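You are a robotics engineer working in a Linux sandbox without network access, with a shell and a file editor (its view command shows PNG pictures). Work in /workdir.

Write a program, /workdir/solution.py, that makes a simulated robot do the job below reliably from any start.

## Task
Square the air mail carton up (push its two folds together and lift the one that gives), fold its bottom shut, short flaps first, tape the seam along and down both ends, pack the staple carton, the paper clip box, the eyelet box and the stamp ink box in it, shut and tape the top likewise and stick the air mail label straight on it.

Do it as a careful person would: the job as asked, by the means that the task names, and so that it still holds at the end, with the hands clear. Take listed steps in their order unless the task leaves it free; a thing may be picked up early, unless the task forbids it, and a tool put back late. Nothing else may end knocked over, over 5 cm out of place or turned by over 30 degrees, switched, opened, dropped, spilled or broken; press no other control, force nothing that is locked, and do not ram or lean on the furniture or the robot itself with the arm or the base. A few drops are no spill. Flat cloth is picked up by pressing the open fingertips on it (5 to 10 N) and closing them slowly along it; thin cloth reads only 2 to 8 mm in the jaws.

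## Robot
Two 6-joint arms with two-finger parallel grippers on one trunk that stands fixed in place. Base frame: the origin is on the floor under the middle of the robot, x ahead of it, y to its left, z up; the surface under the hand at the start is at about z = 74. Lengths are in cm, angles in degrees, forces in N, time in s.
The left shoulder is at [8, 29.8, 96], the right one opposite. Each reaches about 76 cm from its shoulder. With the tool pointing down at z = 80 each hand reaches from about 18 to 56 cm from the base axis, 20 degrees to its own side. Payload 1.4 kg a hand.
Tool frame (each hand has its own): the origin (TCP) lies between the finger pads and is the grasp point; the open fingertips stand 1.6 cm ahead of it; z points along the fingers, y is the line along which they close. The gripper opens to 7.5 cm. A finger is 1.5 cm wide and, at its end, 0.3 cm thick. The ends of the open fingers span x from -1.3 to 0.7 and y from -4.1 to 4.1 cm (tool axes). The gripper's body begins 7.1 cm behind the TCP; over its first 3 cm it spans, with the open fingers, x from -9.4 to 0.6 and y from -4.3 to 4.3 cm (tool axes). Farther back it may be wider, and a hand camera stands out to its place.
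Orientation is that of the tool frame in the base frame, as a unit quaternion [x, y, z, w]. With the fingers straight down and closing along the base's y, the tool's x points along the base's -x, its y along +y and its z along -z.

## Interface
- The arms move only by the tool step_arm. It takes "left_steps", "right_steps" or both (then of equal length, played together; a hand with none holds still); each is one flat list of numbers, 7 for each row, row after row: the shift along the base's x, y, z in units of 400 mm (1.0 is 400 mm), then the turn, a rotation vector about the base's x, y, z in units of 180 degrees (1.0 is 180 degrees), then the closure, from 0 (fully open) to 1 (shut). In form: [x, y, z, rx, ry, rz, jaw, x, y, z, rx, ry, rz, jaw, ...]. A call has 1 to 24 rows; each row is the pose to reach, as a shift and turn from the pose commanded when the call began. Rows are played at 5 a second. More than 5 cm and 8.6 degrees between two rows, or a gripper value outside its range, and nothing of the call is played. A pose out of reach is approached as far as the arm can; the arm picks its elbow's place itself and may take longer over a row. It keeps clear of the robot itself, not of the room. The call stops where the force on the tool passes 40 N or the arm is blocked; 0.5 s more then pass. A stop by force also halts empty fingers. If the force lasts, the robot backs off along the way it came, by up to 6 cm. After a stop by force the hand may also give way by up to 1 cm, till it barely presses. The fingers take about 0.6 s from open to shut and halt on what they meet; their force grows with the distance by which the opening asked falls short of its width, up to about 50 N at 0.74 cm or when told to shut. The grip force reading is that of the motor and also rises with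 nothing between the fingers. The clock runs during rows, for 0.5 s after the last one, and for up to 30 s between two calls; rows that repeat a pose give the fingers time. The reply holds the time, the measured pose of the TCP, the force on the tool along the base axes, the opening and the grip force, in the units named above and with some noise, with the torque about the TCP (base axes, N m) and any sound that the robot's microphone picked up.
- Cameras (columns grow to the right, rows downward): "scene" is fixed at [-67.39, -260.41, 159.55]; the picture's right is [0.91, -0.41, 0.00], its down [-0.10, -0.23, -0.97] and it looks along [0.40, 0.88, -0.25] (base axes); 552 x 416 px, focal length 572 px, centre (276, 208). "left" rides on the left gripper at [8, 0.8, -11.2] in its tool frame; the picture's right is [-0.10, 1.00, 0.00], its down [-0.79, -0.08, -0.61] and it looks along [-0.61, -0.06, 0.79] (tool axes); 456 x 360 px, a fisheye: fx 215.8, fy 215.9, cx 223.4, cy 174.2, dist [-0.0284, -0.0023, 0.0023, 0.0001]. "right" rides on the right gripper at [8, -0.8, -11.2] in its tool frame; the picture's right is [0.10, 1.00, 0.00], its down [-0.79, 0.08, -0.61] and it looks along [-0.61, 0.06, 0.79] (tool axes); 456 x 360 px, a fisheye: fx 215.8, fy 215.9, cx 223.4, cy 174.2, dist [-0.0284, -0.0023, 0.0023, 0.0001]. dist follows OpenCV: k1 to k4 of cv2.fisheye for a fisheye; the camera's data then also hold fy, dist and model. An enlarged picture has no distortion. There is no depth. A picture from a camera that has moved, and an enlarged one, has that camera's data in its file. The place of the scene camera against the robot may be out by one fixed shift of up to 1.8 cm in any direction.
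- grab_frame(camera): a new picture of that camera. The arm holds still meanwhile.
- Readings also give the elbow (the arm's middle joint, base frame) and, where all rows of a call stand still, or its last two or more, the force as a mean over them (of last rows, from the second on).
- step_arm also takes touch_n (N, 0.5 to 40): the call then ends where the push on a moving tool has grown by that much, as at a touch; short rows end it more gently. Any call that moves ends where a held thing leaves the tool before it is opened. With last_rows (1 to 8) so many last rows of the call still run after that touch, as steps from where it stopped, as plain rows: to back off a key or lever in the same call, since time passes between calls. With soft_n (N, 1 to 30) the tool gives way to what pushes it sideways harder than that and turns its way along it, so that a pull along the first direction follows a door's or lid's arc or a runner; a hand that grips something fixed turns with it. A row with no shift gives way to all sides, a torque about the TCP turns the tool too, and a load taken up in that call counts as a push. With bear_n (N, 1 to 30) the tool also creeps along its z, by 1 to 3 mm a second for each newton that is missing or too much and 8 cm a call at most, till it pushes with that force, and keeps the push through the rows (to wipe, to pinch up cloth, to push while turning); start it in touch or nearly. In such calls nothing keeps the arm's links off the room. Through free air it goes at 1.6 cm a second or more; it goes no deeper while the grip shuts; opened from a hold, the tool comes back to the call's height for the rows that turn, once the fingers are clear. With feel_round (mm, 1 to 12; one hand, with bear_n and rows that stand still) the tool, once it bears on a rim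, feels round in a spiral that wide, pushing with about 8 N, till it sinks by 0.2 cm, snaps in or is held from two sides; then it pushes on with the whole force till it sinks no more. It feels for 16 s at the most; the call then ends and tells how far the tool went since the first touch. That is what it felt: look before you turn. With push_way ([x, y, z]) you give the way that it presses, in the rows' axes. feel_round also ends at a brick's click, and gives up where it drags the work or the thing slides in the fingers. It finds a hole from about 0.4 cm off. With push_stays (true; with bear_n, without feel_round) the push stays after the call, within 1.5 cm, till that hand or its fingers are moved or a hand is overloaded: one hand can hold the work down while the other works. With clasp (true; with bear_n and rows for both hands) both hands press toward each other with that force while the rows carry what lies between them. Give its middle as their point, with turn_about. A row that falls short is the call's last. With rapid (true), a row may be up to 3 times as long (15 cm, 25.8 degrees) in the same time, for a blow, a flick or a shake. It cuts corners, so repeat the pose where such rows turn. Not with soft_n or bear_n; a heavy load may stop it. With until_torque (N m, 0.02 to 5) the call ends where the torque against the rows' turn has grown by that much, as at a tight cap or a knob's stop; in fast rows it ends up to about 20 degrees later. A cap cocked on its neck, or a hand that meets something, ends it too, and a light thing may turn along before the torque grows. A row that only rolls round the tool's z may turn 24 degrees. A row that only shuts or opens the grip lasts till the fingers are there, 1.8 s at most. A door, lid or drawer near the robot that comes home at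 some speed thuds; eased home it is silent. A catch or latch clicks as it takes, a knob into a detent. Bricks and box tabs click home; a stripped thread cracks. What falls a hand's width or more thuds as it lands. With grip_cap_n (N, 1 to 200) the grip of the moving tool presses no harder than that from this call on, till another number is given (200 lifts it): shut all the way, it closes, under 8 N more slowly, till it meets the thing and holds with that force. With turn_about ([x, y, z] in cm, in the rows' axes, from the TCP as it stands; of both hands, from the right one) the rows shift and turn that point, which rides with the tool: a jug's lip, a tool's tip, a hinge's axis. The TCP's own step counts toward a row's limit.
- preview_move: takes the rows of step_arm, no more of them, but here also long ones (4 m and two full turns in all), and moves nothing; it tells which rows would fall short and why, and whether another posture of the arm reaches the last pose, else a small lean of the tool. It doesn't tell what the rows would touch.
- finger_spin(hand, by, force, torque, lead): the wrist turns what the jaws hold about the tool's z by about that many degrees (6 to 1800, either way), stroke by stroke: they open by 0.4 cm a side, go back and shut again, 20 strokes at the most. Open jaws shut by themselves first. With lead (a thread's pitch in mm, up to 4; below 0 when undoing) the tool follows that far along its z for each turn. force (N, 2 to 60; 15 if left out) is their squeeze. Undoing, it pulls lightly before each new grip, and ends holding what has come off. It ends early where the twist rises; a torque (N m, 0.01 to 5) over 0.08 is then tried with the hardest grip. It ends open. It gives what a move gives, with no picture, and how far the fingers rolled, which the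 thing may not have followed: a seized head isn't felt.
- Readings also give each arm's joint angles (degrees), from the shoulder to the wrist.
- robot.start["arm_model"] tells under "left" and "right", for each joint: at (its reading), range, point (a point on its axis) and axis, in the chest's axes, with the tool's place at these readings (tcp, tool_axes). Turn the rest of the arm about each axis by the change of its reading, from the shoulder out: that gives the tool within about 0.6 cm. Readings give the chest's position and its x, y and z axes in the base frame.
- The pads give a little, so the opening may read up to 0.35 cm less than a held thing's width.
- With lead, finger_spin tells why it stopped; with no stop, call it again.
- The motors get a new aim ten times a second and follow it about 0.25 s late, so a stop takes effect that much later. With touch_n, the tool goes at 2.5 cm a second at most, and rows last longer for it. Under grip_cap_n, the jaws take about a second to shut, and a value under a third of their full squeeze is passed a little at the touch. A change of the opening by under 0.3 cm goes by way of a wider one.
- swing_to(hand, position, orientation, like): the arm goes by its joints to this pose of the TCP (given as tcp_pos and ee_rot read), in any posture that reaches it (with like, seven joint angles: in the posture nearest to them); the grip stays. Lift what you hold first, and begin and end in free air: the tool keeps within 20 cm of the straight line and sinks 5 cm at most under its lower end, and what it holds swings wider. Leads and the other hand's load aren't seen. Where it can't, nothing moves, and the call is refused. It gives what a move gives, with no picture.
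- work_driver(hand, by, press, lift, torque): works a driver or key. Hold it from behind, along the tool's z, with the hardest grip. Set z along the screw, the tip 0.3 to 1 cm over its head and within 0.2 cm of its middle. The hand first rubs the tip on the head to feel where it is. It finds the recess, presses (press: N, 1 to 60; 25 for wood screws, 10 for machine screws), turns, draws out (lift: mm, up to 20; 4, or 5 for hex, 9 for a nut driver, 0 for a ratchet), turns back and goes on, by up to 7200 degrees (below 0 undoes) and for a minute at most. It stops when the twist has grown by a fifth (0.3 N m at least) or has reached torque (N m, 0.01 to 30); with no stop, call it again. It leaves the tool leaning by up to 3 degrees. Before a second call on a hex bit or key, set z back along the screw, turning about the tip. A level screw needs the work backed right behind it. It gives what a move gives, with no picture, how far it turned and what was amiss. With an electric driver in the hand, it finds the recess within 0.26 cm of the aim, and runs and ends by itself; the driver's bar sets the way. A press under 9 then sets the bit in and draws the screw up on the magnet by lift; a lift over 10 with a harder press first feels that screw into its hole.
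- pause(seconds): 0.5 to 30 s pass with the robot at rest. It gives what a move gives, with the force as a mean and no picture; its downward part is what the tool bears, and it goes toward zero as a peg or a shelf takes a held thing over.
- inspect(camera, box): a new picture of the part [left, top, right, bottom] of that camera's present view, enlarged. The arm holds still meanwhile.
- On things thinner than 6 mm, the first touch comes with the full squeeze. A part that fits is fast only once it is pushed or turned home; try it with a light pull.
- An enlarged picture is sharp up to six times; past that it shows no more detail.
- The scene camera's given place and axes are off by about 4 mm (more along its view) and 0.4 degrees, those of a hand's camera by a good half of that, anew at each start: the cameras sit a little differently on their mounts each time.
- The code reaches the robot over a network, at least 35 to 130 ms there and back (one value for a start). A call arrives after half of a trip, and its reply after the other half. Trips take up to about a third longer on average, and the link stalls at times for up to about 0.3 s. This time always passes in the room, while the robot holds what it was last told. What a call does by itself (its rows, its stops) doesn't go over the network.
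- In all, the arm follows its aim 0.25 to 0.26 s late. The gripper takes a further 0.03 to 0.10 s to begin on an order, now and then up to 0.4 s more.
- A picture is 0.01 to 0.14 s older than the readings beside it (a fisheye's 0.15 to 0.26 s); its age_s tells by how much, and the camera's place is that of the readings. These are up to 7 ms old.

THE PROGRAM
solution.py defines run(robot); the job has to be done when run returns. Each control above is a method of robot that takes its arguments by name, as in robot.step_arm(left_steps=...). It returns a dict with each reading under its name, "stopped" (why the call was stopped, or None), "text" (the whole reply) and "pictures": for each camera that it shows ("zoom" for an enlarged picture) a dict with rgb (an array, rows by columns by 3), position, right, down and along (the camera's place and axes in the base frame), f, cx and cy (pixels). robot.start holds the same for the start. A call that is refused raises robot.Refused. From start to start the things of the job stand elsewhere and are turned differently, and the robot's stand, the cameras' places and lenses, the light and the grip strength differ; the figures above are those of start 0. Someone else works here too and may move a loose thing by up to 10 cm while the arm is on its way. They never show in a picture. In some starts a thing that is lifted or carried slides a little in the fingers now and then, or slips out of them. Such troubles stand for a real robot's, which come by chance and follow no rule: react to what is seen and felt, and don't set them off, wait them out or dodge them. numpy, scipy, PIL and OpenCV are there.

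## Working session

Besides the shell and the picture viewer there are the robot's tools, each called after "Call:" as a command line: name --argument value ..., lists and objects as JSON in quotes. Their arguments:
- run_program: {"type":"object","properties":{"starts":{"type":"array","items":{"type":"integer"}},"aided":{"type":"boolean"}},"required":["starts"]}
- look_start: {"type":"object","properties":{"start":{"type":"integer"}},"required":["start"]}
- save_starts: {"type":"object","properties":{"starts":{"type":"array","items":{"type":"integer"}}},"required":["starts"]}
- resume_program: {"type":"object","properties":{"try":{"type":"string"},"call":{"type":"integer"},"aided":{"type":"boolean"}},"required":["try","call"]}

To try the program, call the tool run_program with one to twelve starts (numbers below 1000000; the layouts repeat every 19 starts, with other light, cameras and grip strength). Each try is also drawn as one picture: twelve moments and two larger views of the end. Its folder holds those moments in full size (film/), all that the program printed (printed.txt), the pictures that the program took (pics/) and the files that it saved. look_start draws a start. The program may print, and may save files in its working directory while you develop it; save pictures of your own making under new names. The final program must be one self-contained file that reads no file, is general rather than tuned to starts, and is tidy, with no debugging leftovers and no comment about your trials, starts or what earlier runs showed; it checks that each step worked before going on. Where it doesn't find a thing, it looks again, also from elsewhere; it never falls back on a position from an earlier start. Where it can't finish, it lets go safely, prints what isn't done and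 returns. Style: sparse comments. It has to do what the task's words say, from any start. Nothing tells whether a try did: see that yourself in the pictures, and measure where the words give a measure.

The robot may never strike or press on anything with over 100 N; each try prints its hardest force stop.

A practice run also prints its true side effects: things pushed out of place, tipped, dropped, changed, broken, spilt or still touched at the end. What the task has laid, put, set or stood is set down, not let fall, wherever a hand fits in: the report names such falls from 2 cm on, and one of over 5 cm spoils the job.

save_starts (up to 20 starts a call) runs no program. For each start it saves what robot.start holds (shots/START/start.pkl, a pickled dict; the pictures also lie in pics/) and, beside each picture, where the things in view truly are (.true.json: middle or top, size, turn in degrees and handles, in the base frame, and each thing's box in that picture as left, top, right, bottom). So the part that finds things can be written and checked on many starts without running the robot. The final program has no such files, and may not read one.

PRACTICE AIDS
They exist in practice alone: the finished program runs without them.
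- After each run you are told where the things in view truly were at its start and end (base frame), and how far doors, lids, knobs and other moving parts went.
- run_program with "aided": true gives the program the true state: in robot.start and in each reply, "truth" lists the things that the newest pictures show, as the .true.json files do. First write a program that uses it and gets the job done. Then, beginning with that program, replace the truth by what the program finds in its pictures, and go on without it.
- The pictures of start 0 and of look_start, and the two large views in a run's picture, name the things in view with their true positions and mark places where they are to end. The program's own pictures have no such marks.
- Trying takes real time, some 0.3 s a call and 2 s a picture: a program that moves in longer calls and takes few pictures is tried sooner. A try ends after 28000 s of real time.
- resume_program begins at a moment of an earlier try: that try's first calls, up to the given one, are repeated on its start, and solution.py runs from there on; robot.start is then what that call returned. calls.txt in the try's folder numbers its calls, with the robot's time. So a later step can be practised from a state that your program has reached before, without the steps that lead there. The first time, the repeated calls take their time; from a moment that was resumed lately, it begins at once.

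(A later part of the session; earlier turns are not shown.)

```bash
cd /workdir && ls && wc -l src/*.py dev/*.py
```

```text
__pycache__
dev
dry.sh
lg.sh
mk.sh
mont.py
pics
runs
shots
show.sh
solution.py
src
start0
tools_truth.py
   315 src/a_core.py
    99 src/b_things.py
   169 src/c_room.py
   266 src/d_eyes.py
   111 src/e_bench.py
   240 src/f_carry.py
   163 src/g_carton.py
     6 src/y_run.py
   207 src/z_dev.py
    34 dev/cal1.py
    17 dev/cal2.py
    38 dev/cal3.py
    26 dev/cal4.py
    13 dev/cal5.py
    24 dev/cal6.py
     8 dev/cal7.py
     6 dev/calib_load.py
    18 dev/clasp2.py
    34 dev/clasp_search.py
    26 dev/colours.py
    21 dev/colours2.py
    14 dev/colours3.py
    17 dev/colours4.py
    54 dev/dry.py
    25 dev/e1.py
    34 dev/e10.py
    26 dev/e11.py
    14 dev/e12.py
    32 dev/e13.py
    25 dev/e14.py
    14 dev/e15.py
    14 dev/e16.py
    34 dev/e17.py
     8 dev/e18.py
    75 dev/e19.py
    67 dev/e2.py
    25 dev/e20.py
    30 dev/e21.py
    18 dev/e22.py
    67 dev/e3.py
    50 dev/e4.py
    60 dev/e5.py
   135 dev/e6.py
   136 dev/e7.py
    19 dev/e8.py
    39 dev/e9.py
    27 dev/fake.py
    37 dev/geo.py
    33 dev/gun2.py
    19 dev/gun_geo.py
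    27 dev/gun_search.py
    19 dev/kin.py
    26 dev/layouts.py
   175 dev/lib1.py
    76 dev/lib2.py
    22 dev/ov.py
    21 dev/ov2.py
    21 dev/pack2.py
    20 dev/pack3.py
     8 dev/pack_search.py
     1 dev/r1.py
    18 dev/spin_search.py
    44 dev/survey_design.py
    45 dev/sv.py
    25 dev/tables.py
    25 dev/tape2.py
    19 dev/tape_search.py
  3581 total
```

```bash
cd /workdir && cat src/a_core.py src/b_things.py
```

```text
"""Erect, tape, pack, shut and label an air mail carton with two arms."""
import copy
import functools
import itertools

import cv2
import numpy as np
from scipy.linalg import block_diag
from scipy.spatial.distance import cdist
from scipy.spatial.transform import Rotation

X, Y, Z = np.eye(3)
HANDS = ("left", "right")
SIDE = {"left": 1.0, "right": -1.0}
OTHER = {"left": "right", "right": "left"}
TABLE = 74.0


class Failed(Exception):
    """A step that did not work and cannot be mended."""


def vec(*a):
    return np.array(a, float)


def unit(v):
    v = np.asarray(v, float)
    return v / np.linalg.norm(v)


def rot(axis, degrees):
    return cv2.Rodrigues(unit(axis) * np.radians(degrees))[0]


def turn(rotation_vector):
    return cv2.Rodrigues(np.radians(rotation_vector))[0]


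def rotvec(R):
    return Rotation.from_matrix(R).as_rotvec(degrees=True)


def wrap(angle, period=360.0):
    return (angle + period / 2) % period - period / 2


def heading(v):
    return np.degrees(np.arctan2(v[1], v[0]))


def flat(degrees):
    return vec(np.cos(np.radians(degrees)), np.sin(np.radians(degrees)), 0)


def frame(z, x):
    """Axes with z as given and x as near as possible to the given one."""
    z = unit(z)
    x = unit(x - z * np.dot(x, z))
    return np.column_stack([x, np.cross(z, x), z])


def down(yaw=0.0, lean=0.0):
    """Fingers down with the camera behind them; a lean lifts the tips toward the yaw."""
    return rot(Z, yaw) @ rot(Y, -lean) @ frame(-Z, -X)


class Pose:
    """A rigid placement: position p and axes R."""

    def __init__(self, p=(0, 0, 0), R=np.eye(3)):
        self.p, self.R = np.array(p, float), np.array(R, float)

    def __matmul__(self, other):
        if isinstance(other, Pose):
            return Pose(self.p + self.R @ other.p, self.R @ other.R)
        return self.p + np.asarray(other, float) @ self.R.T

    def inv(self):
        return Pose(-self.R.T @ self.p, self.R.T)

    def shifted(self, d):
        return Pose(self.p + d, self.R)

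    def turned(self, axis, degrees, about=None):
        Q = rot(axis, degrees)
        about = self.p if about is None else np.asarray(about, float)
        return Pose(about + Q @ (self.p - about), Q @ self.R)

    def toward(self, other, t):
        return Pose(self.p + t * (other.p - self.p), turn(t * rotvec(other.R @ self.R.T)) @ self.R)

    def gap(self, other):
        return np.linalg.norm(other.p - self.p), np.linalg.norm(rotvec(other.R @ self.R.T))


# ---------------------------------------------------------------- arm model

UPPER, FORE, FORE_BEND = 26.4, np.hypot(24.5, 6.0), np.degrees(np.arctan2(6.0, 24.5))
STIFFNESS = vec(80, 80, 80, 10, 10, 10)
FRICTION = vec(0.27, 0.52, 0.52, 0.4, 0.43, 0.37)
TIP = vec(-0.2, 0, 1.6)
OPEN = 7.5
LIMITS = np.array([[-148, 148], [-88, 118], [22, 175], [-88, 88], [2, 178], [-118, 118]], float)


def joints(hand, pose):
    """The six joint angles for a tool pose, and the arm's spare length."""
    x, _, z = pose.R.T
    wrist = pose.p - 16.63 * z - 4.4 * x - vec(6, 30 * SIDE[hand], 96)
    q1 = heading(wrist)
    out, side = flat(q1), flat(q1 + 90)
    pitch = np.degrees(np.arctan2(-z[2], z @ out))
    swing = np.degrees(np.arcsin(np.clip(z @ side, -1, 1)))
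    r = wrist @ out - 2 - 7.4 * np.cos(np.radians(pitch))
    h = wrist[2] + 7.4 * np.sin(np.radians(pitch))
    d = np.hypot(r, h)
    bend = np.degrees(np.arccos(np.clip((d * d - UPPER ** 2 - FORE ** 2) / (2 * UPPER * FORE), -1, 1)))
    q2 = np.degrees(np.arctan2(r, h) - np.arctan2(FORE * np.sin(np.radians(bend)),
                                                  UPPER + FORE * np.cos(np.radians(bend))))
    q3 = bend + FORE_BEND
    q4 = wrap(pitch - (q2 + q3 - 90))
    rest = rot(Z, q1) @ rot(Y, pitch) @ rot(Z, swing) @ frame(X, -Z)
    roll = heading(rest.T @ x)
    return vec(q1, q2, q3, q4, 90 + swing, roll), UPPER + FORE - d


def chain(hand, q):
    """The tool pose at these joint angles, with each joint's place and axis."""
    base, plane = vec(6, 30 * SIDE[hand], 96), rot(Z, q[0])
    shoulder = base + 2 * plane[:, 0]
    elbow = shoulder + UPPER * (plane @ rot(Y, q[1]))[:, 2]
    knuckle = elbow + FORE * (plane @ rot(Y, q[1] + q[2] - FORE_BEND))[:, 2]
    link = plane @ rot(Y, q[1] + q[2] + q[3] - 90)
    wrist = knuckle + 7.4 * link[:, 0]
    R = link @ rot(Z, q[4] - 90) @ frame(X, -Z) @ rot(Z, q[5])
    places = np.array([base, shoulder, elbow, knuckle, wrist, wrist])
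    axes = np.array([Z, plane[:, 1], plane[:, 1], plane[:, 1], link[:, 2], R[:, 2]])
    return Pose(wrist + 16.63 * R[:, 2] + 4.4 * R[:, 0], R), places, axes


def tip(point, R):
    """The tool pose that has the fingertips at the point."""
    return Pose(point - R @ TIP, R)


def margin(hand, pose):
    """How many degrees the pose keeps from the nearest joint stop or from full stretch."""
    q, spare = joints(hand, pose)
    room = np.minimum(q - LIMITS[:, 0], LIMITS[:, 1] - q)
    room[4] -= 8
    return min(room.min(), 8 * spare)


def twist(place, axis, about):
    """The shift and turn of a point for one degree round an axis through a place."""
    return np.r_[np.radians(np.cross(axis, about - place)), axis]


class Flaws:
    """How far an arm truly is from its readings: joint offsets, its base's shift and tilt, its camera's seat."""

    SPREAD = vec(0.6, 1.0, 0.8, 2.4, 0.9, 2.4, 0.45, 0.5, 0.4, 0.3, 0.5, 0.2, 0.2, 0.25, 0.3, 0.3, 0.3)

    def __init__(self, hand, values=np.zeros(17)):
        self.hand, self.values = hand, values
        self.foot = vec(6, 30 * SIDE[hand], 96)
        usual, places, axes = chain(hand, joints(hand, Pose((38, 22 * SIDE[hand], 84), down()))[0])
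        turns = [(p, a) for p, a in zip(places, axes)] + [(self.foot, X), (self.foot, Y)]
        self.made_up = np.array([twist(p, a, usual.p)[:3] for p, a in turns])
        tilt = vec(*values[9:11] + (-0.25 * SIDE[hand], -0.9), 0)
        shift = values[6:9] + (0, 0.4 * SIDE[hand], 0.15) - np.r_[values[:6], tilt[:2]] @ self.made_up
        self.base = Pose(self.foot + shift, turn(tilt)) @ Pose(-self.foot)
        self.seat = Pose(values[11:14], turn(values[14:]))

    def offsets(self, q):
        pose, places, axes = chain(self.hand, q)
        weight = np.einsum("ij,ij->i", axes, np.cross(pose @ (-3.5, 0, -11) - places, -0.1 * Z))
        return self.values[:6] + weight * (0, 0, 0, 0.45, 1.0, 1.0) + (0, 0.7, 0, 0, 0, 0)

    def true(self, read):
        q = joints(self.hand, read)[0]
        return self.base @ chain(self.hand, q + self.offsets(q))[0]

    def levers(self, tool, camera):
        """How each of the values shifts and turns the camera."""
        _, places, axes = chain(self.hand, joints(self.hand, tool)[0])
        turns = [(p, a) for p, a in zip(places, axes)] + [(self.foot, X), (self.foot, Y)]
        turns = np.array([twist(p, a, camera.p) for p, a in turns]) - np.pad(self.made_up, ((0, 0), (0, 3)))
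        return np.vstack([turns[:6], np.eye(3, 6), turns[6:], np.kron(np.eye(2), camera.R.T)]).T

    def command(self, pose, forces, trail):
        """The command under which the soft arm stands at the pose and exerts these (force, tool point) pairs.

        The trail is dragged behind the joints, to tell which way friction acts. At a joint's stop the first
        pair's point keeps its place and the orientation gives way."""
        pose, point = self.base.inv() @ pose, forces[0][1]
        q = joints(self.hand, pose)[0]
        reached, places, axes = chain(self.hand, q)
        torques = sum(np.einsum("ij,ij->i", axes, np.cross((pose @ at - places) / 100, force)) for force, at in forces)
        q = q - self.offsets(q) + np.degrees(torques / STIFFNESS)
        trail[:] = np.clip(trail, q - 0.5, q + 0.5)
        q = q + 2 * FRICTION * (q - trail)
        goal = chain(self.hand, q)[0] @ point + pose @ point - reached @ point
        for _ in range(10):
            q = np.clip(q, *LIMITS.T)
            reached, places, axes = chain(self.hand, q)
            miss = goal - reached @ point
            if np.linalg.norm(miss) < 0.02:
                break
            levers = np.cross(axes, reached @ point - places) * ((q > LIMITS[:, 0]) & (q < LIMITS[:, 1]))[:, None]
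            q = q + np.degrees(levers @ np.linalg.solve(levers.T @ levers + 9 * np.eye(3), miss))
        return reached


class Arms:
    """Moves both arms. A waypoint is a pose, or a pose and the force that the hand is to exert there."""

    def __init__(self, robot):
        self.robot = robot
        self.last = robot.start
        self.flaws = {h: Flaws(h) for h in HANDS}
        self.want = {h: self.pose(h) for h in HANDS}
        self.told = {h: self.read(h) for h in HANDS}
        self.trail = {h: joints(h, self.read(h))[0] for h in HANDS}
        self.push = {h: np.zeros(3) for h in HANDS}
        self.point = {h: TIP for h in HANDS}
        self.load = {h: (np.zeros(3), TIP) for h in HANDS}
        self.opening = {h: OPEN for h in HANDS}

    def read(self, hand):
        return Pose(self.last[hand + "_tcp_pos"], Rotation.from_quat(self.last[hand + "_ee_rot"]).as_matrix())

    def pose(self, hand):
        return self.flaws[hand].true(self.read(hand))

    def tip(self, hand):
        return self.pose(hand) @ TIP

    def force(self, hand):
        return np.array(self.last.get(hand + "_mean force", self.last[hand + "_force"]))

    def width(self, hand):
        return self.last[hand + "_gripper_width"]

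    def wait(self, seconds=0.5):
        self.last = self.robot.pause(seconds=seconds)

    def move(self, left=None, right=None, speed=20.0, spin=40.0, opening=None, hold=0, **options):
        """Go through one waypoint or a list of them a hand; returns why that was cut short, or None."""
        paths = {h: p if isinstance(p, list) else [p] for h, p in zip(HANDS, (left, right)) if p is not None}
        legs = max(len(p) for p in paths.values())
        for h, p in paths.items():
            p = [w if isinstance(w, tuple) else (w, np.zeros(3)) for w in p]
            paths[h] = [(self.want[h], self.push[h])] + p + p[-1:] * (legs - len(p))
            asked = opening.get(h) if isinstance(opening, dict) else opening
            self.opening[h] = self.opening[h] if asked is None else asked

        def lasts(a, b):
            far, angle = a[0].gap(b[0])
            return max(far / speed, angle / spin, np.linalg.norm(b[1] - a[1]) / (3 * speed), 1e-6)

        ends = np.cumsum([0] + [max(lasts(p[i], p[i + 1]) for p in paths.values()) for i in range(legs)])
        marks = [0.0]
        for end in ends[1:]:
            if end - marks[-1] > 0.12 or end == ends[-1]:
                marks += list(np.linspace(marks[-1], end, max(int(np.ceil((end - marks[-1]) * 5 - 1e-6)), 1) + 1)[1:])
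        rows, before = [], self.told
        for t in marks[1:] + marks[-1:] * hold:
            i = int(np.clip(np.searchsorted(ends, t - 1e-9) - 1, 0, legs - 1))
            share = min((t - ends[i]) / (ends[i + 1] - ends[i]), 1.0)
            row = {}
            for h, p in paths.items():
                push = p[i][1] + share * (p[i + 1][1] - p[i][1])
                row[h] = self.flaws[h].command(p[i][0].toward(p[i + 1][0], share),
                                               [(push, self.point[h]), self.load[h]], self.trail[h])
            parts = max(int(max(np.divide(before[h].gap(row[h]), (4.9, 8.5)))) + 1 for h in row)
            rows += [{h: before[h].toward(row[h], (k + 1) / parts) for h in row} for k in range(parts)]
            before = row
        why = self._play(rows, options)
        for h, p in paths.items():
            self.want[h], self.push[h] = (self.pose(h), np.zeros(3)) if why else p[-1]
        return why

    def _play(self, rows, options):
        size = -(-len(rows) // -(-len(rows) // 24))
        for first in range(0, len(rows), size):
            part = {h: [row[h] for row in rows[first:first + size]] for h in rows[0]}
            steps = {h + "_steps": [float(v) for pose in poses for v in
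                                    (*(pose.p - self.told[h].p) / 40, *rotvec(pose.R @ self.told[h].R.T) / 180,
                                     1 - self.opening[h] / OPEN)] for h, poses in part.items()}
            self.last = self.robot.step_arm(**steps, **options)
            short = [h for h in part if any(k.startswith(h + " hand out of reach") for k in self.last)]
            why = self.last["stopped"] or ("out of reach" if short else None)
            for h, poses in part.items():
                if h in short or "the measured one" in (why or ""):
                    self.told[h] = self.read(h)
                elif why:
                    way = [a.toward(b, t) for a, b in zip([self.told[h]] + poses, poses) for t in np.linspace(0, 1, 21)]
                    self.told[h] = min(way, key=lambda p: np.dot(p.gap(self.read(h)), (1.0, 0.2)))
                else:
                    self.told[h] = poses[-1]
            if why:
                return why
        return None

    def go(self, hand, path, **options):
        return self.move(**{hand: path}, **options)

    def shift(self, hand, by, **options):
        return self.go(hand, self.want[hand].shifted(by), **options)

    def grip(self, hand, opening, **options):
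        self.go(hand, (self.want[hand], self.push[hand]), opening=opening, **options)
        return self.width(hand)


# ---------------------------------------------------------------- the things, as sets of boxes

LENGTH, WIDTH, CARD, FLAP = 21.0, 14.0, 0.38, 7.1
ROLL, LEANING = vec(-10.65, 5.95, 0), rot(Y, 28)
BOXES = {"staple carton": ("green", (7.5, 4.5, 3.0)), "stamp ink box": ("purple", (8.5, 3.4, 3.4)),
         "paper clip box": ("red", (7.0, 5.0, 2.4)), "eyelet box": ("yellow", (5.5, 4.0, 2.8))}


def box(middle, size, R=np.eye(3)):
    """A box as the 3 x 4 map of the cube from -1 to 1."""
    return np.column_stack([R * np.array(size) / 2, middle])


def drum(middle, radius, height, count):
    half = np.pi / count / 2
    return [box(middle, (2 * radius * np.cos(half), 2 * radius * np.sin(half), height), rot(Z, 180 * k / count))
            for k in range(count)]


def carton_boxes(shape):
    """x runs along the seam, z from the bottom to the top.

    Shape: the corners' angle, then the angles of the bottom and of the top flaps, long and short by turns."""
    a, b = vec(-LENGTH / 2, -WIDTH / 2, 0), vec(LENGTH / 2, -WIDTH / 2, 0)
    side = WIDTH * flat(180 - shape[0])
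    corners = [a, b, b + side, a + side]
    boxes = []
    for k in range(4):
        along = corners[(k + 1) % 4] - corners[k]
        length = np.linalg.norm(along)
        along = along / length
        out, hinge = vec(along[1], -along[0], 0), 4.65 if k % 2 else 5.05
        middle = corners[k] + along * length / 2 + out * CARD / 2
        boxes.append(box(middle, (length + 0.3, CARD, 2 * hinge), np.column_stack([along, out, Z])))
        for up, angle in ((-Z, shape[1 + k]), (Z, shape[5 + k])):
            c, s = np.cos(np.radians(angle)), np.sin(np.radians(angle))
            way = c * up - s * out
            boxes.append(box(middle + hinge * up + way * FLAP / 2, (length - 0.2, CARD, FLAP),
                             np.column_stack([along, c * out + s * up, way])))
    return boxes


def gun_boxes(_):
    """The origin is the roller's middle; x runs from the handle to it and y toward the roll."""
    return (drum(ROLL, 5.33, 4.8, 10) + [box((-4.15, 4.6, 0), (13.6, 0.1, 4.8), rot(Z, -57))]
            + drum(ROLL + 2.42 * Z, 3.62, 0.1, 8) + [box((-23.0, 3.15, -0.25), (12.95, 1.9, 2.7))])


class Thing:
    """A pose, a shape that sets its boxes, each box's colour, and points whose colours tell it from other things.

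    It counts as seen where the share "sure" of its outline is found."""

    def __init__(self, build, colours, sure=0.0, shape=(), probes=()):
        self.build, self.colours, self.sure, self.probes = build, np.array(colours), sure, probes
        self.pose, self.shape = Pose(), np.array(shape, float)

    def at(self, pose=None, shape=None):
        thing = copy.copy(self)
        thing.pose, thing.shape = pose or self.pose, np.array(self.shape if shape is None else shape, float)
        return thing

    def boxes(self):
        boxes = self.pose.R @ np.array(self.build(self.shape))
        boxes[:, :, 3] += self.pose.p
        return boxes

    def stepped(self, step):
        return self.at(Pose(self.pose.p + step[:3], turn(step[3:6]) @ self.pose.R), self.shape + step[6:])


def lattice(xs, ys, zs):
    return np.array(list(itertools.product(xs, ys, zs)), float)


def small_box(name):
    colour, size = BOXES[name]
    return Thing(lambda shape: [box((0, 0, shape[2] / 2), shape)], [colour], 0.42, size,
                 [(lattice((-0.4, 0, 0.4), (-0.36, 0.36), (0.3, 0.8)) * size, [colour])])


CARTON = Thing(carton_boxes, ["card"] * 12, 0.7, [90] + [0] * 8)
FLAT_CARTON = Thing(carton_boxes, ["card"] * 12, 0.7, [2] + [0] * 8, [
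    (lattice((-22, -15, -7, 1, 8), (-6.3,), (-10, -7, 0, 7, 10)), ["card"]),
    (np.vstack([lattice((-27, 13), (-7,), (-9, 0, 9)), lattice((-20, -7, 6), (-7,), (-15, 15))]), ["table"])])
GUN = Thing(gun_boxes, ["orange"] * 11 + ["blue"] * 9, 0.52, probes=[
    ([ROLL + 2.4 * Z + 4.4 * flat(a) for a in range(0, 360, 60)], ["orange"]),
    ([ROLL + 2.4 * Z] + [(x, 3.15, 0) for x in (-28, -26, -24, -21, -19)], ["blue"])])
LABEL = Thing(lambda _: [box((0, 0, 0), (11.4, 7.5, 0.05))], ["white"], 0.6, probes=[
    (lattice((-4.2, 0, 4.2), (-2.6, 0, 2.6), (0,)), ["white"]), (lattice((-7.2, 7.2), (-2.5, 0, 2.5), (0,)), ["dark"]),
    (lattice((-4, 0, 4), (-5.2,), (0,)), ["dark"]), (lattice((-4, 0, 4), (5.2,), (0,)), ["dark"])])
FEEDER = Thing(lambda _: [box((2.6, 0, -3.6), (11.8, 12.0, 7.8))], ["black"])
POSTER = Thing(lambda _: [box(LEANING[:, 2] * 15.5, (0.3, 42.5, 31), LEANING)], ["white"], 0.42, probes=[
    (lattice((0,), (-19, -10, 0, 10, 19), (1.5, 8, 15)) @ LEANING.T, ["white", "card"]),
    (lattice((0,), (-12, -4, 4, 12), (6, 16, 24)) @ LEANING.T, ["card"]),
    (np.vstack([lattice((-2.5,), (-18, -6, 6, 18), (0,)), lattice((0,), (-24, 24), (0,))]), ["table"])])
POSTER_STAND = Thing(lambda _: [box((12, 0, 6), (11, 42.5, 12))], ["white"])
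```

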